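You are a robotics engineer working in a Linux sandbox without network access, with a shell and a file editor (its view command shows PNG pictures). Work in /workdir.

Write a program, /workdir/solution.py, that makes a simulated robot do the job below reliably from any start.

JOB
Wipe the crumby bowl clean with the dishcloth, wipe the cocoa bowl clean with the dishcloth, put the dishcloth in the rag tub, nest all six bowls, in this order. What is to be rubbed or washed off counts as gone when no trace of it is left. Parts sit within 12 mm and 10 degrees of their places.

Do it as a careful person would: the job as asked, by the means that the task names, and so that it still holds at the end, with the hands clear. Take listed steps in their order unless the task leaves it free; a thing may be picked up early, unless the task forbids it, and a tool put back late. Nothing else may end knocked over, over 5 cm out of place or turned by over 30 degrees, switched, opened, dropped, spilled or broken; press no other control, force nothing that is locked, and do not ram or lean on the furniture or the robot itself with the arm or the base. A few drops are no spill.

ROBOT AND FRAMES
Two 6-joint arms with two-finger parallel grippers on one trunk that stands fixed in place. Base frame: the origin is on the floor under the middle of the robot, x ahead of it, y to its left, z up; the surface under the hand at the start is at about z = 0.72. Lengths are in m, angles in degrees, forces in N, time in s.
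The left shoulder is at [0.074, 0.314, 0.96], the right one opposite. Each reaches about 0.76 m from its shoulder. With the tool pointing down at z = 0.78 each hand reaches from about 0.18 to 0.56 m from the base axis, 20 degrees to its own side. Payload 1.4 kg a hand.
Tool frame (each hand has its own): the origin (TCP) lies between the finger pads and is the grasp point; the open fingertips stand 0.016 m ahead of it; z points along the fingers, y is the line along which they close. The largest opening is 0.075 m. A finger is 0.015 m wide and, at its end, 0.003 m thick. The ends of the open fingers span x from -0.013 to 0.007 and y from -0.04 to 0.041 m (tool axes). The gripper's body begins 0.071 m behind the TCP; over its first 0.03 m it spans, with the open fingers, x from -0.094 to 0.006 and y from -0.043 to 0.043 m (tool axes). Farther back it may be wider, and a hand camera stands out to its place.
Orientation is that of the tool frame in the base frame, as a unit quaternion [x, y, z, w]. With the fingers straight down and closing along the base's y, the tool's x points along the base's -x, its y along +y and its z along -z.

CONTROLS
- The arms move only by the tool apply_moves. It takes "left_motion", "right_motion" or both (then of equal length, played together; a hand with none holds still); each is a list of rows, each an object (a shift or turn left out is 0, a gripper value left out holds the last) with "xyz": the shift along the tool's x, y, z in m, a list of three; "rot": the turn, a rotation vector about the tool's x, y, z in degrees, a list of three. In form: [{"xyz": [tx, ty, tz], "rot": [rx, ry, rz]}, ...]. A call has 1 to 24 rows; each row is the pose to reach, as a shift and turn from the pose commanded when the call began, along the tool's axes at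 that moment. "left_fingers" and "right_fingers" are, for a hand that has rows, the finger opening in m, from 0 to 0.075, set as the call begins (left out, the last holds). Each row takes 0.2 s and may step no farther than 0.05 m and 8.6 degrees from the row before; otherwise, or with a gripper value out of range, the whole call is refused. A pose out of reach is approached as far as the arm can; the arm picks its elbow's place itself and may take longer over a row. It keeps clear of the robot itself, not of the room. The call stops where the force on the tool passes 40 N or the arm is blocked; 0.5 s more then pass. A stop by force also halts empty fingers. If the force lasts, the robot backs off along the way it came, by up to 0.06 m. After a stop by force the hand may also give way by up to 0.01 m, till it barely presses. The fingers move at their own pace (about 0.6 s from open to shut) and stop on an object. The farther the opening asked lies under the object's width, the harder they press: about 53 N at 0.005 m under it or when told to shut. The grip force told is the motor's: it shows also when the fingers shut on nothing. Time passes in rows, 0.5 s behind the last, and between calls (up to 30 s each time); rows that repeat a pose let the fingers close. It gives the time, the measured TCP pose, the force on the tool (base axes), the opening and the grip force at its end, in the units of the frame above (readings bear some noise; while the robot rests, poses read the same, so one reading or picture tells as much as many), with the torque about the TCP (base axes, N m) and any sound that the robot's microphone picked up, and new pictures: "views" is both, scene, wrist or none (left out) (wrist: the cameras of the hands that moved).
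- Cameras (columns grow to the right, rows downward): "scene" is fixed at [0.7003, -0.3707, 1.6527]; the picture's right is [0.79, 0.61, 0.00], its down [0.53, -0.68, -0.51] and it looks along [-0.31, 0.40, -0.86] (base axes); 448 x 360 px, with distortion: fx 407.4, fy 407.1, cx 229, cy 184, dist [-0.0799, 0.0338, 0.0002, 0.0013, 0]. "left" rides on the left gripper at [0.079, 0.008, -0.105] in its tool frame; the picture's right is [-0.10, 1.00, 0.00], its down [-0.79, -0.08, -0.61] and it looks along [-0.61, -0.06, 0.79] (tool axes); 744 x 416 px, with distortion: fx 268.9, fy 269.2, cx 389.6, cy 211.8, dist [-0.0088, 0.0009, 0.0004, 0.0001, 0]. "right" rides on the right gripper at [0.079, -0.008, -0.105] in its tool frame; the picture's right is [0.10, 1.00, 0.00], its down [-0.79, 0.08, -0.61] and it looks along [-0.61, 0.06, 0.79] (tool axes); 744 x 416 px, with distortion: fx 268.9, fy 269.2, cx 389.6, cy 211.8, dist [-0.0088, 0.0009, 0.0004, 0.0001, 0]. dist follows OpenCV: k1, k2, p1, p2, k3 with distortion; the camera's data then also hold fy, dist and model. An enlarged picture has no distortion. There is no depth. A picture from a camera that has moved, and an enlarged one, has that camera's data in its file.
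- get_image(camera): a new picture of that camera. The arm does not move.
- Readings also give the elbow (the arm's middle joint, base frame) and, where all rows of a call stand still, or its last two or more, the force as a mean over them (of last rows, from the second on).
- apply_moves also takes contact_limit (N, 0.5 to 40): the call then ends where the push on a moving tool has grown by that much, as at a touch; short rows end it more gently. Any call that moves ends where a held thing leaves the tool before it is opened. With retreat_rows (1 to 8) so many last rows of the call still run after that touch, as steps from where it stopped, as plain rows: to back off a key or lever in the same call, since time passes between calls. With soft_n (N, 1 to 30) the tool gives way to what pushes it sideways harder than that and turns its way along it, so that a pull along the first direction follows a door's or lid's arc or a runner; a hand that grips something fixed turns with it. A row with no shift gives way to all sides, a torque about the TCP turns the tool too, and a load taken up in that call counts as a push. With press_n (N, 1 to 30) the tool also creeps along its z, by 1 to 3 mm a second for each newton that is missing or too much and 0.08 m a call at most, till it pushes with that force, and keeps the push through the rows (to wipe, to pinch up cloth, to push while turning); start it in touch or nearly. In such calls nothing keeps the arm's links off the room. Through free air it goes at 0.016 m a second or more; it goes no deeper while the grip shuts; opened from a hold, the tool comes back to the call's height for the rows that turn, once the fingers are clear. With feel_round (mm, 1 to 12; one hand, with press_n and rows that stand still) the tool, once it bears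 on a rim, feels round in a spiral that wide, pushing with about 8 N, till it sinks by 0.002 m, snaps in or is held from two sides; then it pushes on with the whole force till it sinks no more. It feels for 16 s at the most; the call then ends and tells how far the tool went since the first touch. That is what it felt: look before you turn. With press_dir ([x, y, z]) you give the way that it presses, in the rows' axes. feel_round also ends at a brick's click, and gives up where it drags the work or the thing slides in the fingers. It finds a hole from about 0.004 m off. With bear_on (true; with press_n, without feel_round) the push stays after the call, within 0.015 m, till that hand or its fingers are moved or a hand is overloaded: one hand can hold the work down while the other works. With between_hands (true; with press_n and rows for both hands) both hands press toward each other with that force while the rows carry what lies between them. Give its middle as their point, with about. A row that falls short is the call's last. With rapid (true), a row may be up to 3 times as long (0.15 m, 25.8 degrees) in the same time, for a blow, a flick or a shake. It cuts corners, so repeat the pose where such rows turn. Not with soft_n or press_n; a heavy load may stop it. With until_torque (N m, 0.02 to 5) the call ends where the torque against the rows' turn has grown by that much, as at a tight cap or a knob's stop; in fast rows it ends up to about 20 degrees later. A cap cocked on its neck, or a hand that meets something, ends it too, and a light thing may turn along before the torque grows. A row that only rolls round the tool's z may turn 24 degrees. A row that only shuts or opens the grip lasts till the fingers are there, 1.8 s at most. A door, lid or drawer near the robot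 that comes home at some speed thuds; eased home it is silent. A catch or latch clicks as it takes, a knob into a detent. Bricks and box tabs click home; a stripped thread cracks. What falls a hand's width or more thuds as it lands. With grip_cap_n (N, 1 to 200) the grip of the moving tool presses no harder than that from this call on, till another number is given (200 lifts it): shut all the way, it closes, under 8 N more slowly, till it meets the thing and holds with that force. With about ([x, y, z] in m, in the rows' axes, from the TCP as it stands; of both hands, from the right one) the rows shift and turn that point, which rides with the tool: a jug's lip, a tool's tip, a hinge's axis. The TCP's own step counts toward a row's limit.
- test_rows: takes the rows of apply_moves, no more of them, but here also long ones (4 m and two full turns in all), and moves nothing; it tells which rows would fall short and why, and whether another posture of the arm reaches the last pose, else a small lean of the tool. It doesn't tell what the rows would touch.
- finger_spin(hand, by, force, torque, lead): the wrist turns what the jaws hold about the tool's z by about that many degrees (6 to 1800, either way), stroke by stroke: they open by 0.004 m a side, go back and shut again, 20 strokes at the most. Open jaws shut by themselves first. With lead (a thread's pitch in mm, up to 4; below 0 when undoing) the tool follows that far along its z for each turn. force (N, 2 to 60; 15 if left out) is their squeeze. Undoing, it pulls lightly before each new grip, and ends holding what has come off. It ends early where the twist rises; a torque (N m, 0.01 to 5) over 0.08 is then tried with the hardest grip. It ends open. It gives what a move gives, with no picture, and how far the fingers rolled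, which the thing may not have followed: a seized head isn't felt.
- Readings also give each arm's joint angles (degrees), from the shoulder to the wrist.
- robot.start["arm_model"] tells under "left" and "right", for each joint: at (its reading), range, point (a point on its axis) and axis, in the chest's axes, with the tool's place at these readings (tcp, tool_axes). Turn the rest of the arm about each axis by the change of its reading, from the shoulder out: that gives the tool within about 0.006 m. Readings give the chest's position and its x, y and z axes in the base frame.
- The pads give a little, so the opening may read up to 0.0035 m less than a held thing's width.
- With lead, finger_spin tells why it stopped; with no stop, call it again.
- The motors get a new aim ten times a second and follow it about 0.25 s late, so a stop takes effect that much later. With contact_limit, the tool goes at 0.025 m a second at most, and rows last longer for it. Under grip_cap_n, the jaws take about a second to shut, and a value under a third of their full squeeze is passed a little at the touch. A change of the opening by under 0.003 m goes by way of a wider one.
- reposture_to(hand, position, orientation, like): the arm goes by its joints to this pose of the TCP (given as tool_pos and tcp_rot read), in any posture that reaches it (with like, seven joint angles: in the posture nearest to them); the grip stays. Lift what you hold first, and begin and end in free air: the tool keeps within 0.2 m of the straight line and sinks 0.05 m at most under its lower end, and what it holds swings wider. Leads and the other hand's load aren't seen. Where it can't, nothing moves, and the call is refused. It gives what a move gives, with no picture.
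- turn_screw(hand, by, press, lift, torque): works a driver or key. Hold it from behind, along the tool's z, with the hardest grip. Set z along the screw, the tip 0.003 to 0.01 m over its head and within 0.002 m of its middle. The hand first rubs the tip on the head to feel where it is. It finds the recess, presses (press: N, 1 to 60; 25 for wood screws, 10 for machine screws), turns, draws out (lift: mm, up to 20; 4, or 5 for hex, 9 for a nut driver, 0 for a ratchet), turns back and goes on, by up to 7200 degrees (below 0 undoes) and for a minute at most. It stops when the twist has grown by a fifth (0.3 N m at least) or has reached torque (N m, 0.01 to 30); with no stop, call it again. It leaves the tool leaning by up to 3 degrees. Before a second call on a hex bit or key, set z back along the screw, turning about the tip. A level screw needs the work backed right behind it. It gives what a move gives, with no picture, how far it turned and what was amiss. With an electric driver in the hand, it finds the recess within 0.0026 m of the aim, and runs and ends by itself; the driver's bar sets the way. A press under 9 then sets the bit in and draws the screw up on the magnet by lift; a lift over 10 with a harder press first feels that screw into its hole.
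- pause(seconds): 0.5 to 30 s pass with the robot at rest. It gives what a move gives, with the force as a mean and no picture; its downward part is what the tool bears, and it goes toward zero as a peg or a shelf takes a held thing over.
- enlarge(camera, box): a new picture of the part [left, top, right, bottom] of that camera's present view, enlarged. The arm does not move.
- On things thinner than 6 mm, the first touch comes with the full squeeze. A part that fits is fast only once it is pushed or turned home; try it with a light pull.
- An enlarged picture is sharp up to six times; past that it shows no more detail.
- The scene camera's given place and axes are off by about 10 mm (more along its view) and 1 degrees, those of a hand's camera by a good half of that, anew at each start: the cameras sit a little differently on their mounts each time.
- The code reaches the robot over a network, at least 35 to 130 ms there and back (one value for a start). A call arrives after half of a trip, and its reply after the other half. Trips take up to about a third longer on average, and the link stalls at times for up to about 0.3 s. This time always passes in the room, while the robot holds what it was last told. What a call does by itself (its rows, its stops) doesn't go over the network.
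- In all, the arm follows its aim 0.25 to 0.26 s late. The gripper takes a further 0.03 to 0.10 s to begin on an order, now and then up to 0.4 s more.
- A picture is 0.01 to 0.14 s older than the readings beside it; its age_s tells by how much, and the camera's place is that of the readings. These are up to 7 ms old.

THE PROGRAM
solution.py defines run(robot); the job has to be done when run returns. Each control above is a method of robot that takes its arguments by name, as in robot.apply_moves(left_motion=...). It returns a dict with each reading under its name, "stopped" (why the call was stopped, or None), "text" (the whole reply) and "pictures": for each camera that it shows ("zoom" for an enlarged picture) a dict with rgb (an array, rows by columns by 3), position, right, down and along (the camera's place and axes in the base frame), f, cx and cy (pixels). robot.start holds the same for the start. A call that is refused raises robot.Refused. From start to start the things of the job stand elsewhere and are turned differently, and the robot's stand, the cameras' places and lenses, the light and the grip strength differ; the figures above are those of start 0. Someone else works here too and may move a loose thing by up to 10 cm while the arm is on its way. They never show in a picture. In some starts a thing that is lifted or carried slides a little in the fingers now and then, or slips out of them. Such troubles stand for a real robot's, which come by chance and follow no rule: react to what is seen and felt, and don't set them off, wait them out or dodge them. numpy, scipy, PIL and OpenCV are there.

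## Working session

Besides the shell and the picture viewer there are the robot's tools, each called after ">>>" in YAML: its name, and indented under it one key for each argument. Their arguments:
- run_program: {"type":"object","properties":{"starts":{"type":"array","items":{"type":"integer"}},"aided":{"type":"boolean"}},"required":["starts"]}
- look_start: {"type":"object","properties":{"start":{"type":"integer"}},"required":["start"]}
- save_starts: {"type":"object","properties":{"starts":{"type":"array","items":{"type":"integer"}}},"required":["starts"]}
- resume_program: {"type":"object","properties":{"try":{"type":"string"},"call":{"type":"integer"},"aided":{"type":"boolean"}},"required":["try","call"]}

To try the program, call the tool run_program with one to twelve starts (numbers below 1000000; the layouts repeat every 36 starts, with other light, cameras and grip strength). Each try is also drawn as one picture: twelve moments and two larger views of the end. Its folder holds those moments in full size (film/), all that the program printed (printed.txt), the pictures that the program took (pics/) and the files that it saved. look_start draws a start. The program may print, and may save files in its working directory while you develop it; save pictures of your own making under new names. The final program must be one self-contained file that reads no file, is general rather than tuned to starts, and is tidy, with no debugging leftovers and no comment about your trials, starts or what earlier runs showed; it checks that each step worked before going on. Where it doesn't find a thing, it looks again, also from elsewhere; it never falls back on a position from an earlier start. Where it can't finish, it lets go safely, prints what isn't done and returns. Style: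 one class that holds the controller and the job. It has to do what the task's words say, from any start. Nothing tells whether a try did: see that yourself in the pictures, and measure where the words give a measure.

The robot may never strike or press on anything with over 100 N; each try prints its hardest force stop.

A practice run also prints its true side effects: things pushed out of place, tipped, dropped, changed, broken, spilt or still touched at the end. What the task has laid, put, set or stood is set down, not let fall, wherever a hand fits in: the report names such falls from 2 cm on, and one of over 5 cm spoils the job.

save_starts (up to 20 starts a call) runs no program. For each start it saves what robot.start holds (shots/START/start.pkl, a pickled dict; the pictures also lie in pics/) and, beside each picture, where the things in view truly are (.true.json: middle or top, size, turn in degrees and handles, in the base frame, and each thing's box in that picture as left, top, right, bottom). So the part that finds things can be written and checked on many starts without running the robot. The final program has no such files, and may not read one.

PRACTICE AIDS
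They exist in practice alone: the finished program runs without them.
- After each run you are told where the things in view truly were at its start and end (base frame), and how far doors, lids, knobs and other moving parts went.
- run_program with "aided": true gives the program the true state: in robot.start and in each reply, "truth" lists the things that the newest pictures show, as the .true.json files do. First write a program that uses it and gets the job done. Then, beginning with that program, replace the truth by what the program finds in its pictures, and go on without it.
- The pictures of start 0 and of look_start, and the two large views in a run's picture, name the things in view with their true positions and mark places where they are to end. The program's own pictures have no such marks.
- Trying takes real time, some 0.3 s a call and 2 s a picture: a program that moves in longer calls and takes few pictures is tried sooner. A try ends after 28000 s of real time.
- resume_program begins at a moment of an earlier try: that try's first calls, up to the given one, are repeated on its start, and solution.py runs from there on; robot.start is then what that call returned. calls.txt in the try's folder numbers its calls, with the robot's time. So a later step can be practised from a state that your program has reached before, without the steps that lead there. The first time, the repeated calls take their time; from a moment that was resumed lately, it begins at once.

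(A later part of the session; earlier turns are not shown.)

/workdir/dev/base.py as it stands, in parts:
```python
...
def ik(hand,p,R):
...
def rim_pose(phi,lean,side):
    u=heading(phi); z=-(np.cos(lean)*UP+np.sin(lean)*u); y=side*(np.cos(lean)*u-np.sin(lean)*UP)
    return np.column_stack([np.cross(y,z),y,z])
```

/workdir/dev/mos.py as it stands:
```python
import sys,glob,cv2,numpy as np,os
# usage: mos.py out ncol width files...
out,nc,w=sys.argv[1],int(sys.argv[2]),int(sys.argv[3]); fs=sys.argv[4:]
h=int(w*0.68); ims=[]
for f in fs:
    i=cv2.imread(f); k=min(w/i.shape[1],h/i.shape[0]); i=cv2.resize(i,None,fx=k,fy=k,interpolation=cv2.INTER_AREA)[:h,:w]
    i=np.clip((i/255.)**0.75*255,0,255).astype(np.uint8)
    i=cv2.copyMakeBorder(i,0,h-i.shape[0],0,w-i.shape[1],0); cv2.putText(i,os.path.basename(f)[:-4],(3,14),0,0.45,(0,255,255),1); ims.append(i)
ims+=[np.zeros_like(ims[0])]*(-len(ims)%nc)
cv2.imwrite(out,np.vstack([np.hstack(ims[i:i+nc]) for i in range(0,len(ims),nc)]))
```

>>> run_program:
  starts: [0,10,2]
  aided: true

```text
start 0: the program ran to its end; ended at 128 s after 82 calls; force stops 0; side effects: none; picture: runs/007_start0/film.png
truly, at the start (base frame, m): dishcloth middle [0.315, -0.248, 0.725]; crumby bowl middle [0.463, 0.14, 0.75], turned -90.0 degrees; cocoa bowl middle [0.32, -0.067, 0.747], turned -93.0 degrees; rag tub top [0.597, -0.177, 0.724], turned -101.0 degrees; prep bowl middle [0.33, 0.384, 0.745], turned -85.0 degrees; prep bowl middle [0.529, 0.393, 0.743], turned -55.0 degrees; prep bowl middle [0.281, 0.559, 0.74], turned 157.0 degrees; prep bowl middle [0.293, 0.167, 0.738], turned -86.0 degrees; rag tub middle [0.597, -0.177, 0.758], turned -101.0 degrees
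truly, at the end (base frame, m): dishcloth middle [0.315, -0.248, 0.725]; crumby bowl middle [0.463, 0.139, 0.75], turned -90.0 degrees; cocoa bowl middle [0.463, 0.134, 0.749], turned -92.0 degrees; rag tub top [0.597, -0.177, 0.724], turned -101.0 degrees; prep bowl middle [0.461, 0.131, 0.749], turned -80.0 degrees; prep bowl middle [0.456, 0.13, 0.749], turned -63.0 degrees; prep bowl middle [0.459, 0.133, 0.749], turned 88.0 degrees; prep bowl middle [0.293, 0.167, 0.738], turned -86.0 degrees; rag tub middle [0.597, -0.177, 0.758], turned -101.0 degrees; pastry box lid flap middle [0.42, -0.541, 0.721], turned to 0.0 degrees (shut 90.0, open 0.0); pastry box left lid wing middle [0.329, -0.634, 0.721], turned to 0.0 degrees (shut 90.0, open 0.0); pastry box lid middle [0.42, -0.636, 0.721], turned to 0.0 degrees (shut 90.0, open 0.0)
truly, parts that move: pastry box lid flap turns from 90 (shut) to 0 (open) degrees: 0 at the start, 0 to 0 on the way, 0 at the end; pastry box left lid wing turns from 90 (shut) to 0 (open) degrees: 0 at the start, 0 to 0 on the way, 0 at the end; pastry box lid turns from 90 (shut) to 0 (open) degrees: 0 at the start, 0 to 0 on the way, 0 at the end
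ame': 'prep bowl', 'centre': [0.293, 0.167, 0.738], 'size': [0.083, 0.083, 0.036], 'yaw': -86.0, 'tilt': 0, 'foot_top_z': [0.72, 0.757]}
71 lift right t 108.7 [ 0.3015 -0.0949  0.9144] err [  -0.9 -226.6   82.4] [-12.9  -6.4  -8.5] F [-3.1, -1.9, -0.5] w 0.0 40.6  {'right hand out of reach, approached as far as the arm can': 'row 1 (row 1: the arm would meet the other arm; short by 0.027 m and 2.0 degrees)'}
{'name': 'prep bowl', 'centre': [0.293, 0.167, 0.738], 'size': [0.083, 0.083, 0.036], 'yaw': -86.0, 'tilt': 0, 'foot_top_z': [0.72, 0.757]}
73 over right t 112.8 [0.2406 0.0013 1.0107] err [0.2 0.6 1.3] [ 0.5  0.2 -0.1] F [1.1, -0.8, -1.8] w 0.0 40.5  
{'name': 'prep bowl', 'centre': [0.293, 0.167, 0.738], 'size': [0.083, 0.083, 0.036], 'yaw': -86.0, 'tilt': 0, 'foot_top_z': [0.72, 0.757]} {'name': 'crumby bowl', 'centre': [0.463, 0.139, 0.75], 'size': [0.221, 0.221, 0.059], 'yaw': -90.0, 'tilt': 0, 'foot_top_z': [0.72, 0.779]}
74 near right t 114.0 [0.2404 0.0011 0.9606] err [-0.   0.4 11.2] [ 0.8 -0.6 -0.2] F [0.4, 0.4, 2.8] w 0.0 40.6  
{'name': 'prep bowl', 'centre': [0.293, 0.167, 0.738], 'size': [0.083, 0.083, 0.036], 'yaw': -86.0, 'tilt': 0, 'foot_top_z': [0.72, 0.757]}
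75  right t 116.4 [ 2.410e-01 -7.000e-04  9.359e-01] err [ 0.6 -1.4 -1.5] [-0.5 -0.  -0.1] F [-0.4, 0.6, 0.2] w 0.0 40.8  
[-0.44, 0.02, 1.69]
76 down right t 118.2 [2.411e-01 8.000e-04 9.280e-01] err [0.7 0.1 0.6] [-0.1 -0.3 -0.1] F [-0.1, -0.3, 2.5] w 0.0 41.2  
{'name': 'prep bowl', 'centre': [0.293, 0.167, 0.738], 'size': [0.083, 0.083, 0.036], 'yaw': -86.0, 'tilt': 0, 'foot_top_z': [0.72, 0.757]} [-0.26, -0.27, 1.95]
77 grip right t 119.8 [2.411e-01 4.000e-04 9.263e-01] err   F [-0.3, 1.0, 1.4] w 0.0104 0.1  
{'name': 'prep bowl', 'centre': [0.293, 0.167, 0.738], 'size': [0.083, 0.083, 0.036], 'yaw': -86.0, 'tilt': 0, 'foot_top_z': [0.72, 0.757]}
78 out right t 121.4 [ 0.2228 -0.0184  0.975 ] err [ 0.3 -1.2 -8.8] [-0.8  0.4  0.4] F [0.6, -0.8, -2.2] w 0.0104 0.1  
{'name': 'prep bowl', 'centre': [0.293, 0.167, 0.738], 'size': [0.083, 0.083, 0.036], 'yaw': -86.0, 'tilt': 0, 'foot_top_z': [0.72, 0.757]} {'name': 'crumby bowl', 'centre': [0.463, 0.139, 0.75], 'size': [0.221, 0.221, 0.059], 'yaw': -90.0, 'tilt': 0, 'foot_top_z': [0.72, 0.779]}
79  right t 122.6 [ 0.2227 -0.0183  1.0435] err [ 0.2 -1.1 -0.3] [ 0.5 -0.2 -0. ] F [-0.8, -1.0, -4.8] w 0.0104 0.2  
81 park right t 127.8 [ 0.2952 -0.301   0.956 ] err [-4.8 -1.  -4. ] [-0.3  1.   0.2] F [-3.9, 1.4, -2.4] w 0.0104 0.2

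start 10: the program ran to its end; ended at 122 s after 80 calls; force stops 0; side effects: none; picture: runs/007_start10/film.png
truly, at the start (base frame, m): dishcloth middle [0.265, -0.348, 0.725]; crumby bowl middle [0.413, 0.04, 0.75], turned -90.0 degrees; cocoa bowl middle [0.275, -0.171, 0.747], turned -91.0 degrees; rag tub top [0.488, -0.174, 0.724], turned -92.0 degrees; prep bowl middle [0.245, 0.251, 0.745], turned -91.0 degrees; prep bowl middle [0.539, 0.369, 0.743], turned -71.0 degrees; prep bowl middle [0.277, 0.472, 0.74], turned -134.0 degrees; prep bowl middle [0.207, 0.041, 0.738], turned -85.0 degrees; rag tub middle [0.488, -0.174, 0.758], turned -92.0 degrees
truly, at the end (base frame, m): dishcloth middle [0.265, -0.348, 0.725]; crumby bowl middle [0.413, 0.04, 0.75], turned -90.0 degrees; cocoa bowl middle [0.407, 0.039, 0.749], turned -85.0 degrees; rag tub top [0.488, -0.174, 0.724], turned -92.0 degrees; prep bowl middle [0.403, 0.036, 0.749], turned -72.0 degrees; prep bowl middle [0.398, 0.035, 0.749], turned -73.0 degrees; prep bowl middle [0.396, 0.034, 0.749], turned 127.0 degrees; prep bowl middle [0.207, 0.041, 0.738], turned -85.0 degrees; rag tub middle [0.488, -0.174, 0.758], turned -92.0 degrees; pastry box lid flap middle [0.37, -0.641, 0.721], turned to 0.0 degrees (shut 90.0, open 0.0)
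truly, parts that move: pastry box lid flap turns from 90 (shut) to 0 (open) degrees: 0 at the start, 0 to 0 on the way, 0 at the end
0.738], 'size': [0.083, 0.083, 0.036], 'yaw': -85.0, 'tilt': 0, 'foot_top_z': [0.72, 0.757]} {'name': 'crumby bowl', 'centre': [0.413, 0.04, 0.75], 'size': [0.221, 0.221, 0.059], 'yaw': -90.0, 'tilt': 0, 'foot_top_z': [0.72, 0.779]}
73 near right t 115.7 [ 0.2885 -0.2109  0.9341] err [ 52.9 -54.2 -35.1] [-18.1  -2.1  18.1] F [0.4, -0.5, 1.2] w 0.0 45.2  {'right hand out of reach, approached as far as the arm can': 'row 1 (row 1: the arm would meet the other arm; short by 0.018 m and 5.0 degrees)'}
{'name': 'prep bowl', 'centre': [0.207, 0.041, 0.738], 'size': [0.083, 0.083, 0.036], 'yaw': -85.0, 'tilt': 0, 'foot_top_z': [0.72, 0.757]}
74  right t 116.5 [ 0.2884 -0.2109  0.934 ] err [ 52.8 -54.2 -23.2] [-18.1  -2.1  18.1] F [0.1, -0.9, 2.1] w 0.0 45.1  {'right hand out of reach, approached as far as the arm can': 'row 1 (row 1: the arm would meet the other arm; short by 0.004 m and 1.0 degrees)'}
None
75 down right t 117.4 [ 0.2884 -0.2109  0.934 ] err [ 52.8 -54.2 -13.2] [-18.1  -2.1  18.1] F [-0.6, -0.1, 1.5] w 0.0 45.2  {'right hand out of reach, approached as far as the arm can': 'row 1 (row 1: the arm would meet the other arm; short by 0.004 m and 1.0 degrees)'}
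{'name': 'prep bowl', 'centre': [0.207, 0.041, 0.738], 'size': [0.083, 0.083, 0.036], 'yaw': -85.0, 'tilt': 0, 'foot_top_z': [0.72, 0.757]} None
76 grip right t 118.9 [ 0.2885 -0.2111  0.9339] err   F [-1.1, -0.4, 0.7] w 0.0102 0.1  
{'name': 'prep bowl', 'centre': [0.207, 0.041, 0.738], 'size': [0.083, 0.083, 0.036], 'yaw': -85.0, 'tilt': 0, 'foot_top_z': [0.72, 0.757]}
77 out right t 119.8 [ 0.2884 -0.2111  0.9339] err [ 52.8 -29.1 -69.7] [-18.1  -2.   18.2] F [-1.3, -0.8, 0.6] w 0.0102 0.0  {'right hand out of reach, approached as far as the arm can': 'row 1 (row 1: the arm would meet the other arm; short by 0.014 m and 4.0 degrees)'}
{'name': 'prep bowl', 'centre': [0.207, 0.041, 0.738], 'size': [0.083, 0.083, 0.036], 'yaw': -85.0, 'tilt': 0, 'foot_top_z': [0.72, 0.757]} {'name': 'crumby bowl', 'centre': [0.413, 0.04, 0.75], 'size': [0.221, 0.221, 0.059], 'yaw': -90.0, 'tilt': 0, 'foot_top_z': [0.72, 0.779]}
78  right t 120.7 [ 0.2884 -0.2111  0.9339] err [  52.8  -29.1 -129.7] [-18.1  -2.   18.2] F [-0.6, 0.3, -0.1] w 0.0102 0.0  {'right hand out of reach, approached as far as the arm can': 'row 1 (row 1: the arm would meet the other arm; short by 0.028 m and 5.0 degrees)'}
79 park right t 122.1 [ 0.2984 -0.2965  0.9516] err [-1.6  3.5 -8.4] [0.6 1.1 0.8] F [0.2, 1.1, -2.3] w 0.0102 0.0

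start 2: the program crashed; ended at 119 s after 74 calls; force stops 2, the hardest at 40 N; side effects: none; picture: runs/007_start2/film.png
truly, at the start (base frame, m): dishcloth middle [0.415, -0.398, 0.725]; crumby bowl middle [0.563, -0.01, 0.75], turned -90.0 degrees; cocoa bowl middle [0.421, -0.231, 0.747], turned -93.0 degrees; rag tub top [0.736, -0.295, 0.724], turned -72.0 degrees; prep bowl middle [0.445, 0.186, 0.745], turned -93.0 degrees; prep bowl middle [0.8, 0.214, 0.743], turned -128.0 degrees; prep bowl middle [0.442, 0.38, 0.74], turned -35.0 degrees; prep bowl middle [0.379, 0.024, 0.738], turned -81.0 degrees
truly, at the end (base frame, m): dishcloth middle [0.415, -0.398, 0.725]; crumby bowl middle [0.584, -0.058, 0.75], turned -105.0 degrees; cocoa bowl middle [0.427, -0.255, 0.747], turned -95.0 degrees; rag tub top [0.736, -0.295, 0.724], turned -72.0 degrees; prep bowl middle [0.574, -0.044, 0.747], turned -107.0 degrees; prep bowl middle [0.8, 0.214, 0.743], turned -128.0 degrees; prep bowl middle [0.585, -0.035, 0.745], turned -134.0 degrees; prep bowl middle [0.379, 0.024, 0.738], turned -81.0 degrees; rag tub middle [0.736, -0.295, 0.758], turned -72.0 degrees
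d out of reach, approached as far as the arm can': 'row 1 (row 1: the arm would meet the other arm; short by 0.012 m and 8.0 degrees)', 'stops so far': '3, the hardest at 40 N'}
70 pre right t 115.5 [ 0.4775 -0.0634  0.9053] err [150.1 -73.6 117. ] [  52.    24.6 -115.8] F [4.0, -2.1, -0.2] w 0.0398 0.0  {'right hand out of reach, approached as far as the arm can': 'row 1 (row 1: the arm would meet the other arm; short by 0.009 m and 6.0 degrees)', 'stops so far': '3, the hardest at 40 N'}
71 at right t 116.3 [ 0.4775 -0.0634  0.9053] err [133.8 -78.  153.3] [  52.    24.6 -115.8] F [4.5, -1.9, 0.7] w 0.0398 0.0  {'right hand out of reach, approached as far as the arm can': 'row 1 (row 1: the arm would meet the other arm; short by 0.009 m and 6.0 degrees)', 'stops so far': '3, the hardest at 40 N'}
72 grip right t 118.0 [ 0.4634 -0.0543  0.9036] err   F [1.3, 0.6, 0.0] w 0.0 43.9  {'stops so far': '3, the hardest at 40 N'}
{'name': 'prep bowl', 'centre': [0.379, 0.024, 0.738], 'size': [0.083, 0.083, 0.036], 'yaw': -81.0, 'tilt': 0, 'foot_top_z': [0.72, 0.757]}
73 lift right t 118.8 [ 0.4634 -0.0543  0.9036] err [119.7 -68.9  71.6] [  49.2   26.6 -114.5] F [1.5, -0.3, 0.0] w 0.0 43.9  {'right hand out of reach, approached as far as the arm can': 'row 1 (row 1: the arm would meet the other arm; short by 0.008 m and 6.0 degrees)', 'stops so far': '3, the hardest at 40 N'}
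{'name': 'prep bowl', 'centre': [0.379, 0.024, 0.738], 'size': [0.083, 0.083, 0.036], 'yaw': -81.0, 'tilt': 0, 'foot_top_z': [0.72, 0.757]}
Traceback (most recent call last):
  File "solution.py", line 143, in run
    follow(x,h,yaw_path(p1,R,p2+UP*0.08,d,14),views='wrist',tag='over'); print(bowl(x,k),bowl(x,0))
    ~~~~~~^^^^^^^^^^^^^^^^^^^^^^^^^^^^^^^^^^^^^^^^^^^^^^^^^^^^^^^^^^^^^
  File "solution.py", line 106, in follow
    x.call('apply_moves',tag,**{h+'_motion':x.rows(h,part,0.04,8)},**kk)
    ~~~~~~^^^^^^^^^^^^^^^^^^^^^^^^^^^^^^^^^^^^^^^^^^^^^^^^^^^^^^^^^^^^^^
  File "solution.py", line 12, in call
    r=getattr(s.robot,name)(**k)
Refused: the rows must be a list of 1 to 24 entries
```

```bash
cd /workdir; ls -l --time-style=full-iso runs/007_start*/printed.txt | cut -c30-; sed -E "s/\{'name': '([a-z]+) bowl', 'centre': (\[[^]]*\]), 'size': \[([0-9.]+)[^]]*\], 'yaw': [-0-9.]+, 'tilt': ([0-9.]+), 'foot_top_z': (\[[^]]*\])\}/<\3 \2 tilt \4 \5>/g" runs/007_start0/printed.txt | sed -E 's/ (left|right) t [0-9.]+//' | tr '\n' '~' | sed 's/~</ </g;s/~\[/ [/g' | tr '~' '\n' | cut -c1-210 | sed -n '5,54p' | grep -v -E '^[0-9]+ +(\[|high|pre|park)'
```

```text
7 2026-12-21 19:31:44.581489322 +0000 runs/007_start0/printed.txt
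7 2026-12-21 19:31:51.009489543 +0000 runs/007_start10/printed.txt
3 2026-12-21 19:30:55.149487618 +0000 runs/007_start2/printed.txt
BOWL 1 0.0 left 1 [90.  0.]
9 at [0.3167 0.0235 0.7697] err [-3.3  0.  -0.3] [-0.1  0.6 -0.4] F [-3.3, 2.4, 2.3] w 0.0402 0.2  
10 grip [0.3167 0.023  0.7687] err   F [-1.7, 1.0, 2.2] w 0.0053 53.2   <0.191 [0.32, -0.067, 0.748] tilt 0 [0.72, 0.775]>
11 lift [0.3136 0.0289 0.8348] err [ -6.4   5.4 -15.2] [1.6 2.  0. ] F [1.4, -0.9, -3.6] w 0.0052 53.3   <0.191 [0.316, -0.058, 0.8] tilt 8 [0.757, 0.843]>
13 over [0.4613 0.2261 0.8643] err [ 0.7 -0.8 -0.5] [ 0.  -0.2 -0.1] F [-8.7, -0.3, -1.9] w 0.0052 53.2   <0.191 [0.468, 0.14, 0.831] tilt 7 [0.79, 0.872]> <0.221 [0.463, 0.14, 0.75] tilt 0 [0.72, 0.779]>
14 near [0.4616 0.2265 0.8087] err [ 1.  -0.4  3.9] [ 0.  -0.  -0.1] F [-2.6, 0.1, -0.1] w 0.0052 53.0   <0.191 [0.467, 0.14, 0.776] tilt 7 [0.736, 0.816]>
16 down [0.4599 0.2238 0.7858] err [-0.7 -3.1  3. ] [-1.1  0.1 -0. ] F [-1.5, -1.0, 1.3] w 0.0052 53.2   <0.191 [0.465, 0.137, 0.755] tilt 6 [0.717, 0.793]> [-2.39, 0.19, 1.96]
17 grip [0.4592 0.2239 0.7843] err   F [-4.2, -0.7, 1.0] w 0.0153 0.1   <0.191 [0.465, 0.133, 0.75] tilt 0 [0.722, 0.778]>
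18 out [0.4564 0.2495 0.8255] err [ -4.2  -2.8 -13.7] [-1.   1.4  0.4] F [0.2, -0.5, -3.3] w 0.0153 0.0   <0.191 [0.465, 0.133, 0.749] tilt 0 [0.722, 0.777]> <0.221 [0.463, 0.139, 0.75] tilt 0 [0.72, 0.779]>
BOWL 2 0.9 left 1 [105.   0.]
24 at [0.3115 0.4579 0.7652] err [ 1.3  0.  -0.8] [-0.  -0.3 -0.6] F [0.3, 0.2, 2.7] w 0.0403 0.2  
25 grip [0.3118 0.4562 0.7651] err   F [0.2, 1.0, 3.1] w 0.0057 52.8   <0.163 [0.335, 0.387, 0.746] tilt 2 [0.718, 0.775]>
26 lift [0.3089 0.4568 0.8325] err [ -1.3  -1.1 -13.5] [-0.1  0.7 -0.3] F [2.2, 3.0, -3.2] w 0.0055 53.3   <0.163 [0.331, 0.39, 0.805] tilt 5 [0.769, 0.84]>
28 over [0.4407 0.2067 0.8595] err [-0.2  0.9  1. ] [ 0.1 -0.1 -0. ] F [-6.8, 0.3, -1.9] w 0.0055 53.2   <0.163 [0.462, 0.138, 0.836] tilt 5 [0.802, 0.87]> <0.221 [0.463, 0.139, 0.75] tilt 0 [0.72, 0.779]>
29 near [0.4477 0.2042 0.802 ] err [ 6.8 -1.6  3.5] [ 0.1 -0.8  0. ] F [-1.3, 1.2, 1.1] w 0.0055 53.0   <0.163 [0.47, 0.135, 0.779] tilt 4 [0.746, 0.812]>
31 down [0.4409 0.2057 0.7777] err [ 0.  -0.1  1.2] [0.1 0.1 0.2] F [0.8, 0.2, 0.8] w 0.0055 53.0   <0.163 [0.462, 0.135, 0.754] tilt 5 [0.72, 0.789]> [0.5, 0.18, 0.52]
32 grip [0.4416 0.2032 0.7782] err   F [1.4, 0.0, 0.4] w 0.0155 0.1   <0.163 [0.462, 0.129, 0.749] tilt 0 [0.724, 0.774]>
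33 out [0.43   0.2282 0.8221] err [ -4.3  -2.1 -10.8] [-0.4  1.1  0.2] F [1.5, -0.5, -2.6] w 0.0155 0.0   <0.163 [0.462, 0.13, 0.749] tilt 0 [0.724, 0.774]> <0.221 [0.463, 0.139, 0.75] tilt 0 [0.72, 0.779]>
BOWL 3 0.0 left -1 [210.   0.]
39 at [0.4671 0.3623 0.7578] err [-7.8  0.5 -4.2] [ 0.7  0.9 -0.2] F [-3.2, 0.5, 1.5] w 0.0395 0.0  
40 grip [0.4694 0.3634 0.7588] err   F [-3.4, 0.4, 2.1] w 0.0057 53.0   <0.135 [0.529, 0.386, 0.744] tilt 1 [0.719, 0.769]>
41 lift [0.4707 0.3621 0.8282] err [ -4.2   0.3 -13.8] [ 0.1  1.8 -0.3] F [2.8, 0.1, -4.3] w 0.0056 52.8   <0.135 [0.527, 0.384, 0.804] tilt 6 [0.773, 0.835]>
43 over [0.407  0.1179 0.8557] err [ 0.3  0.8 -0.5] [-0.2 -0.2  0.1] F [-5.3, 5.6, -0.6] w 0.0056 52.7   <0.135 [0.463, 0.14, 0.831] tilt 5 [0.802, 0.86]> <0.221 [0.463, 0.139, 0.75] tilt 0 [0.72, 0.779]>
44 near [0.4093 0.1149 0.8007] err [ 2.6 -2.2  4.5] [-0.1 -0.   0. ] F [2.6, -0.9, 0.7] w 0.0056 52.7   <0.135 [0.466, 0.138, 0.776] tilt 5 [0.747, 0.805]>
46 down [0.411  0.1173 0.7797] err [4.3 0.2 5.5] [ 0.3 -1.4  0.3] F [0.6, 0.5, 1.1] w 0.0056 52.9   <0.135 [0.468, 0.141, 0.758] tilt 3 [0.731, 0.784]> [-0.26, -0.02, 2.67]
47 grip [0.4095 0.1187 0.7751] err   F [-0.6, 1.1, 1.4] w 0.0157 0.0   <0.135 [0.468, 0.14, 0.752] tilt 3 [0.724, 0.78]>
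48 out [0.3833 0.1095 0.8197] err [ -1.4   5.1 -10.9] [ 1.2  0.7 -0.1] F [2.5, -3.2, -3.2] w 0.0157 0.0   <0.135 [0.467, 0.139, 0.751] tilt 3 [0.724, 0.779]> <0.221 [0.463, 0.139, 0.75] tilt 0 [0.72, 0.779]>
BOWL 4 3.1 left -1 [285. -60.]
54 at [0.2929 0.5119 0.7554] err [-0.9  0.7 -1.6] [ 0.   0.2 -0.1] F [-3.2, -2.8, 1.4] w 0.0396 0.1  
55 grip [0.2929 0.5123 0.7553] err   F [-0.2, -0.8, 2.5] w 0.0062 52.9   <0.109 [0.286, 0.562, 0.744] tilt 6 [0.717, 0.771]>
56 lift [0.2896 0.5093 0.827 ] err [ -4.2  -1.9 -10. ] [-0.6  1.6 -0.2] F [1.7, 0.0, -3.2] w 0.0061 52.7   <0.109 [0.281, 0.558, 0.811] tilt 7 [0.782, 0.841]>
58 over [0.4251 0.1076 0.8475] err [-0.   0.4 -1. ] [-0.1 -0.2 -0.1] F [-4.3, 5.1, -0.2] w 0.0061 52.5   <0.109 [0.462, 0.137, 0.833] tilt 5 [0.805, 0.86]> <0.221 [0.463, 0.139, 0.75] tilt 0 [0.72, 0.779]>
59 near [0.4263 0.1079 0.793 ] err [1.2 0.7 4.5] [ 0.3  0.1 -0.2] F [-2.8, 1.8, 1.1] w 0.0061 52.9   <0.109 [0.462, 0.137, 0.778] tilt 6 [0.75, 0.807]>
61 down [0.4266 0.1066 0.7706] err [ 1.5 -0.6  4.1] [-0.1 -0.3 -0.3] F [0.5, -0.4, 3.1] w 0.0061 53.0   <0.109 [0.463, 0.136, 0.756] tilt 5 [0.729, 0.784]> [0.36, -0.24, 2.97]
```

```bash
cd /workdir; grep -E "BOWL|stopped|out of reach" runs/007_start2/printed.txt | cut -c1-260 | head -14; grep BOWL runs/007_start10/printed.txt; python dev/mos.py dev/a.png 4 400 $(ls runs/007_start0/pics/*_left.png | sed -n '2p;4,12p') $(ls runs/007_start0/pics/*_right.png | sed -n '2p') $(ls runs/007_start0/pics/*zoom.png)
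```

```text
BOWL 1 0.0 left 1 [120.   0.]
BOWL 2 0.2 right -1 [225.   0.]
BOWL 3 149.4 left 1 [180. -30.]
39 high left t 66.4 [0.6457 0.2313 0.8975] err [-70.7  17.3  20.2] [  6.8   3.1 -15.3] F [-4.2, 0.9, 1.3] w 0.0402 0.1  {'left hand out of reach, approached as far as the arm can': "row 4 (row 4: the arm can't take that pose from this posture; short by 0.012 m
40 pre left t 68.0 [0.6558 0.2298 0.8887] err [-64.8  15.8  90.4] [  5.8   1.6 -12.9] F [-7.8, -0.6, -1.5] w 0.0402 0.1 stopped in row 2 (left hand): the arm was blocked; the commanded pose  
41 at left t 69.2 [0.6355 0.2306 0.8296] err [-102.    16.6   67.6] [  4.9   9.5 -11.8] F [4.7, 0.0, 0.7] w 0.0402 0.0 stopped in row 3 (left hand): the force on the tool passed its limit a 
43 lift left t 72.0 [0.6207 0.2314 0.8041] err [-116.8   17.4  -37.9] [  4.3  14.3 -11.1] F [7.1, -0.3, -1.0] w 0.0 0.2 stopped in row 2 (left hand): the force on the tool passed its limit a 
BOWL 4 11.5 left -1 [ 240. -105.]
BOWL 5 0.0 right 1 [195.   0.]
69 high right t 114.7 [ 0.4775 -0.0634  0.9053] err [154.2 -72.5  38. ] [  52.    24.6 -115.8] F [4.2, -1.5, 0.6] w 0.0398 0.1  {'right hand out of reach, approached as far as the arm can': 'row 1 (row 1: the arm would meet the other arm; short by 0.012 m and 
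70 pre right t 115.5 [ 0.4775 -0.0634  0.9053] err [150.1 -73.6 117. ] [  52.    24.6 -115.8] F [4.0, -2.1, -0.2] w 0.0398 0.0  {'right hand out of reach, approached as far as the arm can': 'row 1 (row 1: the arm would meet the other arm; short by 0.009 m and 
71 at right t 116.3 [ 0.4775 -0.0634  0.9053] err [133.8 -78.  153.3] [  52.    24.6 -115.8] F [4.5, -1.9, 0.7] w 0.0398 0.0  {'right hand out of reach, approached as far as the arm can': 'row 1 (row 1: the arm would meet the other arm; short by 0.009 m and 6.
73 lift right t 118.8 [ 0.4634 -0.0543  0.9036] err [119.7 -68.9  71.6] [  49.2   26.6 -114.5] F [1.5, -0.3, 0.0] w 0.0 43.9  {'right hand out of reach, approached as far as the arm can': 'row 1 (row 1: the arm would meet the other arm; short by 0.008 m and 6.
BOWL 1 0.0 left 1 [75.  0.]
BOWL 2 0.8 left 1 [60. 15.]
BOWL 3 0.0 left -1 [195.   0.]
BOWL 4 4.7 left -1 [300. -90.]
BOWL 5 3.1 right -1 [330. -60.]
```

View /workdir/dev/a.png

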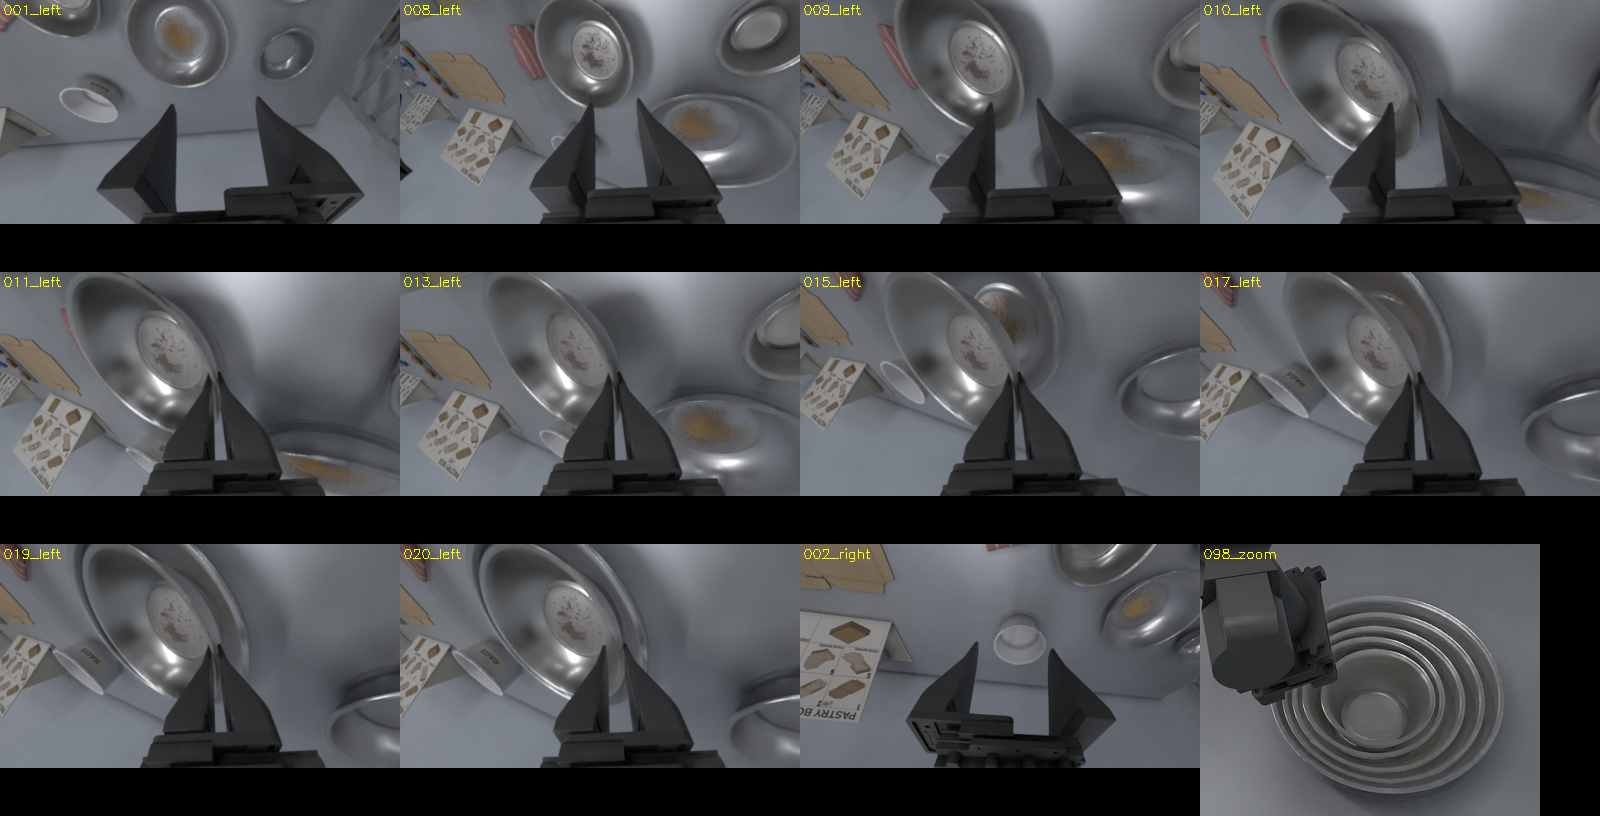

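```bash
cd /workdir
cat > dev/strip.py <<'E'
import sys; sys.path.insert(0,'dev')
from base import *
def project(c,P,Rm=None):
    A=np.array([c['right'],c['down'],c['along']]); d=(P-c['position'])@A.T
    x,y=d[...,0]/d[...,2],d[...,1]/d[...,2]
    if 'dist' in c:
        k1,k2,p1,p2,k3=c['dist']; r2=x*x+y*y; g=1+r2*(k1+r2*(k2+r2*k3))
        x,y=x*g+2*p1*x*y+p2*(r2+2*x*x),y*g+p1*(r2+2*y*y)+2*p2*x*y
    return c['cx']+c['f']*x,c['cy']+c.get('fy',c['f'])*y
out=[]
for run,idx in (('007_start0',[0,1,2,3]),('007_start10',[0,1,2,3])):
    log=pickle.load(open(f'runs/{run}/log.pkl','rb'))
    L=[(t,r) for n,t,k,r in log if t in('park','high','over') and r.get('pictures')]
    for t,r in [L[0],L[2]]:
        for cam,c in r['pictures'].items():
            im=np.clip((c['rgb']/255.)**0.7*290,0,255).astype(np.uint8).copy()
            for th in r['truth']:
                if 'size' in th and 'centre' in th and th['size'][0]<0.25 and th.get('tilt')==0 and ('bowl' in th['name'] or 'tub' in th['name']):
                    a=np.linspace(0,2*np.pi,60); P=np.array(th['centre'])+np.c_[th['size'][0]/2*np.cos(a),th['size'][0]/2*np.sin(a),0*a+th['size'][2]/2]
                    ok=(P-c['position'])@c['along']>0.03
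                    for u,v in np.array(project(c,P[ok])).T: cv2.circle(im,(int(u),int(v)),1,(255,0,0),-1)
            out.append(im)
cv2.imwrite('dev/a.png',np.vstack([np.hstack(out[:2]),np.hstack(out[2:4])])[:,:,::-1])
E
python dev/strip.py
```

```text
(no output)
```

View /workdir/dev/a.png

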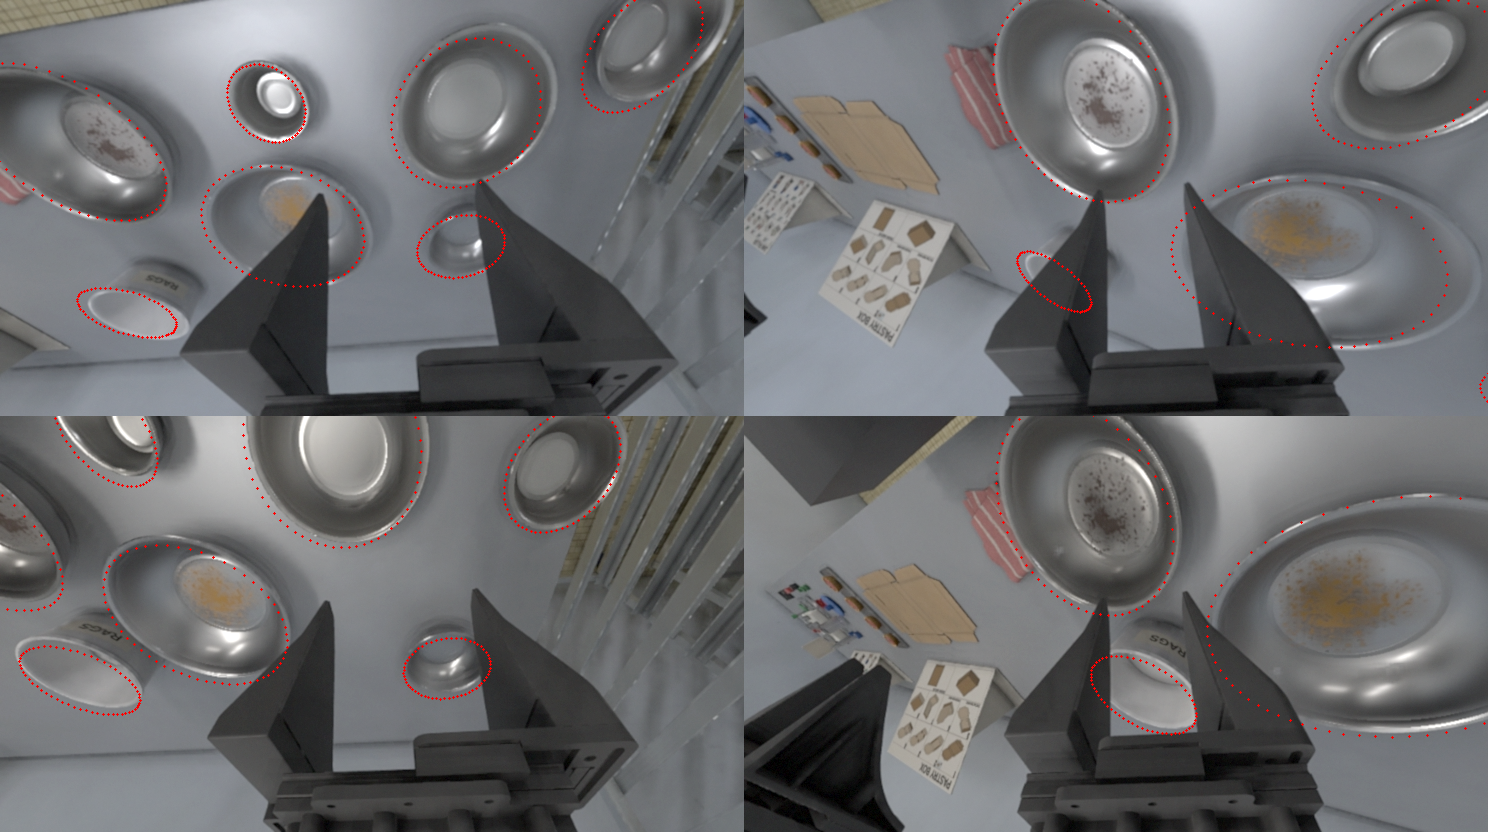

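```bash
cd /workdir; cat > dev/vis.py <<'E'
from types import SimpleNamespace
import cv2, numpy as np
from scipy.spatial.transform import Rotation
UP = np.array([0.0, 0.0, 1.0])
TABLE = 0.72
def turn(v): return Rotation.from_rotvec(v).as_matrix()
def ring(count):
    a = np.linspace(0, 2 * np.pi, count, endpoint=False)
    return np.column_stack([np.cos(a), np.sin(a), 0 * a])

def make_view(picture, pivot=None):
    view = SimpleNamespace(
        rgb=picture["rgb"], eye=np.array(picture["position"], float),
        axes=np.array([picture["right"], picture["down"], picture["along"]], float),
        f=np.array([picture["f"], picture.get("fy", picture["f"])]),
        centre=np.array([picture["cx"], picture["cy"]]), dist=picture.get("dist", np.zeros(5)))
    view.pivot = view.eye if pivot is None else pivot
    view.clear = np.ones(view.rgb.shape[:2], np.uint8)
    grey = np.log(view.rgb.astype(np.float32).mean(axis=2) + 15)
    fine = cv2.GaussianBlur(grey, (0, 0), 0.8) - cv2.GaussianBlur(grey, (0, 0), 3.0)
    view.slope = np.dstack([cv2.Scharr(fine, -1, 1, 0), cv2.Scharr(fine, -1, 0, 1)]) / 32
    gx, gy = view.slope[..., 0], view.slope[..., 1]
    power = gx * gx + gy * gy
    view.floor = max(0.008, 3 * float(np.sqrt(np.median(power))))
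    view.edges = np.dstack([gx * gx - gy * gy, 2 * gx * gy]) / (power + view.floor ** 2)[..., None]
    return view

def project(view, points):
    d = (points - view.eye) @ view.axes.T
    depth = np.maximum(d[..., 2], 1e-3)
    x, y = np.clip(d[..., 0] / depth, -2.5, 2.5), np.clip(d[..., 1] / depth, -2.5, 2.5)
    k1, k2, p1, p2, _ = view.dist
    r2 = x * x + y * y
    gain = 1 + r2 * (k1 + r2 * k2)
    return np.stack([x * gain + 2 * p1 * x * y + p2 * (r2 + 2 * x * x),
                     y * gain + p1 * (r2 + 2 * y * y) + 2 * p2 * x * y], -1) * view.f + view.centre

def sample(image, pixels):
    flat = pixels.reshape(-1, pixels.shape[-2], 2).astype(np.float32)
    out = cv2.remap(image, flat, None, cv2.INTER_LINEAR)
    return out.reshape(pixels.shape[:-1] + image.shape[2:])

def rim_pixels(view, state, radius, count):
    """Pixels and outward normals of level circles; state is x, y, z and the camera's tilt error."""
    points = state[..., None, :3] + ring(count) * radius
    tilt = state[..., 3:5].reshape(-1, 2)[0]
    pixels = project(view, (points - view.pivot) @ turn([*tilt, 0]) + view.pivot)
    along = np.roll(pixels, -1, -2) - np.roll(pixels, 1, -2)
    along /= np.linalg.norm(along, axis=-1, keepdims=True) + 1e-9
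    return pixels, np.stack([-along[..., 1], along[..., 0]], -1)

def rim_scores(view, edges, states, radius, count=48):
    pixels, normal = rim_pixels(view, states, radius, count)
    seen = sample(view.clear, pixels) > 0
    e = sample(edges, pixels)
    fit = e[..., 0] * (normal[..., 0] ** 2 - normal[..., 1] ** 2) + 2 * e[..., 1] * normal[..., 0] * normal[..., 1]
    return (fit * seen).sum(-1) / np.maximum(seen.sum(-1), 0.6 * count)

def fit_rim(view, state, radius, prior, spread, count=120):
    state = state.copy()
    offsets = np.linspace(-1, 1, 21)
    for reach in (0.12, 0.09, 0.06, 0.04, 0.03, 0.02, 0.02):
        pixels, normal = rim_pixels(view, state, radius, count)
        jac = np.column_stack([((rim_pixels(view, state + 1e-4 * e, radius, count)[0] - pixels) * normal).sum(1) / 1e-4
                               for e in np.eye(5)])
        per_m = ((rim_pixels(view, state, radius + 1e-4, count)[0] - pixels) * normal).sum(1) / 1e-4
        per_m = np.abs(per_m)
        width = np.maximum(per_m * max(reach * radius, 0.0035), 2.5)
        shift = width[:, None] * offsets
        probe = pixels[:, None] + shift[..., None] * normal[:, None]
        e = sample(view.edges, probe)
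        agree = e[..., 0] * (normal[:, :1] ** 2 - normal[:, 1:] ** 2) + 2 * e[..., 1] * normal[:, :1] * normal[:, 1:]
        weight = np.maximum(agree, 0) ** 3 * sample(view.clear, probe) * np.exp(-1.0 * offsets ** 2)
        miss = (weight * shift).sum(1) / (weight.sum(1) + 1e-9)
        trust = weight.max(1) / (0.25 * width + 1) ** 2 / 4
        a = jac.T @ (trust[:, None] * jac) + np.diag(spread ** -2.0)
        state += np.linalg.solve(a, jac.T @ (trust * miss) + (prior - state) / spread ** 2)
    seen = sample(view.clear, pixels[None])[0] > 0
    best = agree.max(1)
    return state, (best * seen).sum() / max(seen.sum(), 0.6 * count), seen.mean()
E
cat > dev/t1.py <<'E'
import sys,pickle; sys.path.insert(0,'dev')
from vis import *
out=[]
for run in ('007_start0','007_start10'):
    log=pickle.load(open(f'runs/{run}/log.pkl','rb'))
    k=0
    for n,t,kw,r in log:
        if t=='high' and r.get('pictures'): k+=1
        if t in('pre','high') and r.get('pictures') and k<5 and (t=='pre' or k%2):
            (cam,c),=r['pictures'].items()
            R,H=[(0.1105,0.059),(0.0955,0.054),(0.0815,0.050),(0.0675,0.046),(0.0545,0.041),(0.0415,0.036)][k]
            th=[x for x in r['truth'] if 'bowl' in x['name'] and abs(x['size'][0]-2*R)<0.005][0]
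            v=make_view(c,np.array(r[cam+'_tool_pos']))
            prior=np.r_[th['centre'][:2],0.72+H,0,0]; spread=np.array([.05,.05,.008,.07,.07])
            g=np.array([[x,y,z,0,0] for x in np.arange(-.03,.031,.003) for y in np.arange(-.03,.031,.003) for z in np.arange(-.015,.016,.005)])+prior
            sc=rim_scores(v,cv2.GaussianBlur(v.edges,(0,0),2),g,R-0.002)
            st,s,vis=fit_rim(v,g[np.argmax(sc)],R-0.002,prior,spread)
            print(run,t,k,np.round((st-prior)[:3]*1000,1),np.round(np.degrees(st[3:]),1),round(s,2),round(v.floor,4))
            px=np.array([rim_pixels(v,st,R+d,720)[0] for d in np.linspace(0.008,-0.012,41)])
            im=np.clip(sample(v.rgb,px)*1.8,0,255).astype(np.uint8); im[16,::12]=(255,0,0); im[0]=0
            out.append(im)
cv2.imwrite('dev/a.png',cv2.resize(np.vstack(out),None,fx=1.6,fy=1.6)[:,:,::-1])
E
python dev/t1.py
```

```text
007_start0 high 1 [ 4.1 10.3 -1.1] [ 1.3 -2.6] 0.92 0.0126
007_start0 pre 1 [ 3.5  6.5 -2.3] [ 1.1 -2. ] 0.82 0.0121
007_start0 pre 2 [-3.   6.   6.2] [ 1.6 -1. ] 0.82 0.0129
007_start0 high 3 [-4.9  8.8  3.2] [0.3 1. ] 0.95 0.008
007_start0 pre 3 [-3.   9.8 -0.1] [2.1 1.7] 0.84 0.008
007_start0 pre 4 [-5.5 -5.  12.2] [ 1.  -3.2] 0.83 0.0092
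007_start10 high 1 [ 1.4  5.2 -7.7] [-0.1 -1.9] 0.88 0.018
007_start10 pre 1 [ 1.9  4.1 -5.4] [ 0.2 -1.3] 0.74 0.0152
007_start10 pre 2 [-0.9  5.  -0. ] [-0.6 -1.7] 0.85 0.0149
007_start10 high 3 [18.9  0.8 -5.7] [-0.6 -2.7] 0.94 0.008
007_start10 pre 3 [ 7.7  7.1 -4.1] [ 1.8 -0.7] 0.8 0.008
007_start10 pre 4 [-8.2  4.4  0.2] [ 1.1 -0.7] 0.83 0.01
```

View /workdir/dev/a.png

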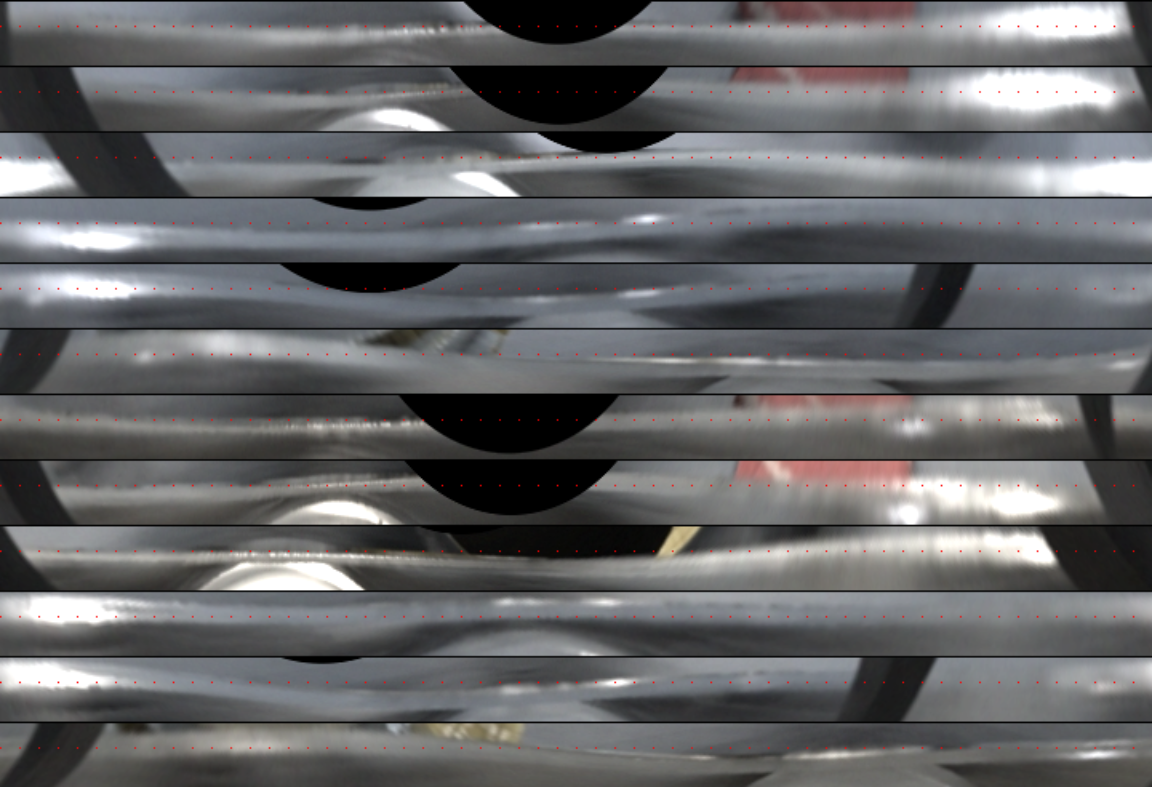

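```bash
cd /workdir; cat > dev/t2.py <<'E'
import sys,pickle; sys.path.insert(0,'dev')
from vis import *
out=[]
def tool(r,h): return np.array(r[h+'_tool_pos']),Rotation.from_quat(r[h+'_tcp_rot']).as_matrix()
for s,h in ((0,'left'),(0,'right'),(5,'left'),(10,'right'),(22,'left'),(32,'right')):
    d=pickle.load(open(f'shots/{s}/start.pkl','rb')); v=make_view(d['pictures'][h]); p,R=tool(d,h)
    print(s,h,np.round(R.T@(v.eye-p),4),v.f,v.centre)
    im=np.clip(v.rgb*1.9,0,255).astype(np.uint8).copy(); w=d[h+'_gripper_width']/2
    for sg in (-1,1):
        for q in ([0.007,w+.0015,0.016],[-0.007,w+.0015,0.016],[0.006,w,-0.06],[0.0,w+0.035,-0.06],[-0.06,w,-0.06],[-0.06,w+0.035,-0.06]):
            u=project(v,p+R@(np.array(q)*[1,sg,1])); cv2.circle(im,tuple(u.round().astype(int)),2,(255,0,0),-1)
    out.append(im[130:,130:690])
cv2.imwrite('dev/a.png',np.vstack([np.hstack(out[:3]),np.hstack(out[3:])])[:,:,::-1])
E
python dev/t2.py
```

```text
0 left [ 0.0795  0.0077 -0.1056] [268.9 269.2] [389.6 211.8]
0 right [ 0.0795 -0.0073 -0.1047] [268.9 269.2] [389.6 211.8]
5 left [ 0.0801  0.0083 -0.1044] [268.9 269.2] [389.6 211.8]
10 right [ 0.0782 -0.0078 -0.1043] [268.9 269.2] [389.6 211.8]
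22 left [ 0.0786  0.0077 -0.1052] [268.9 269.2] [389.6 211.8]
32 right [ 0.0786 -0.0067 -0.1043] [268.9 269.2] [389.6 211.8]
```

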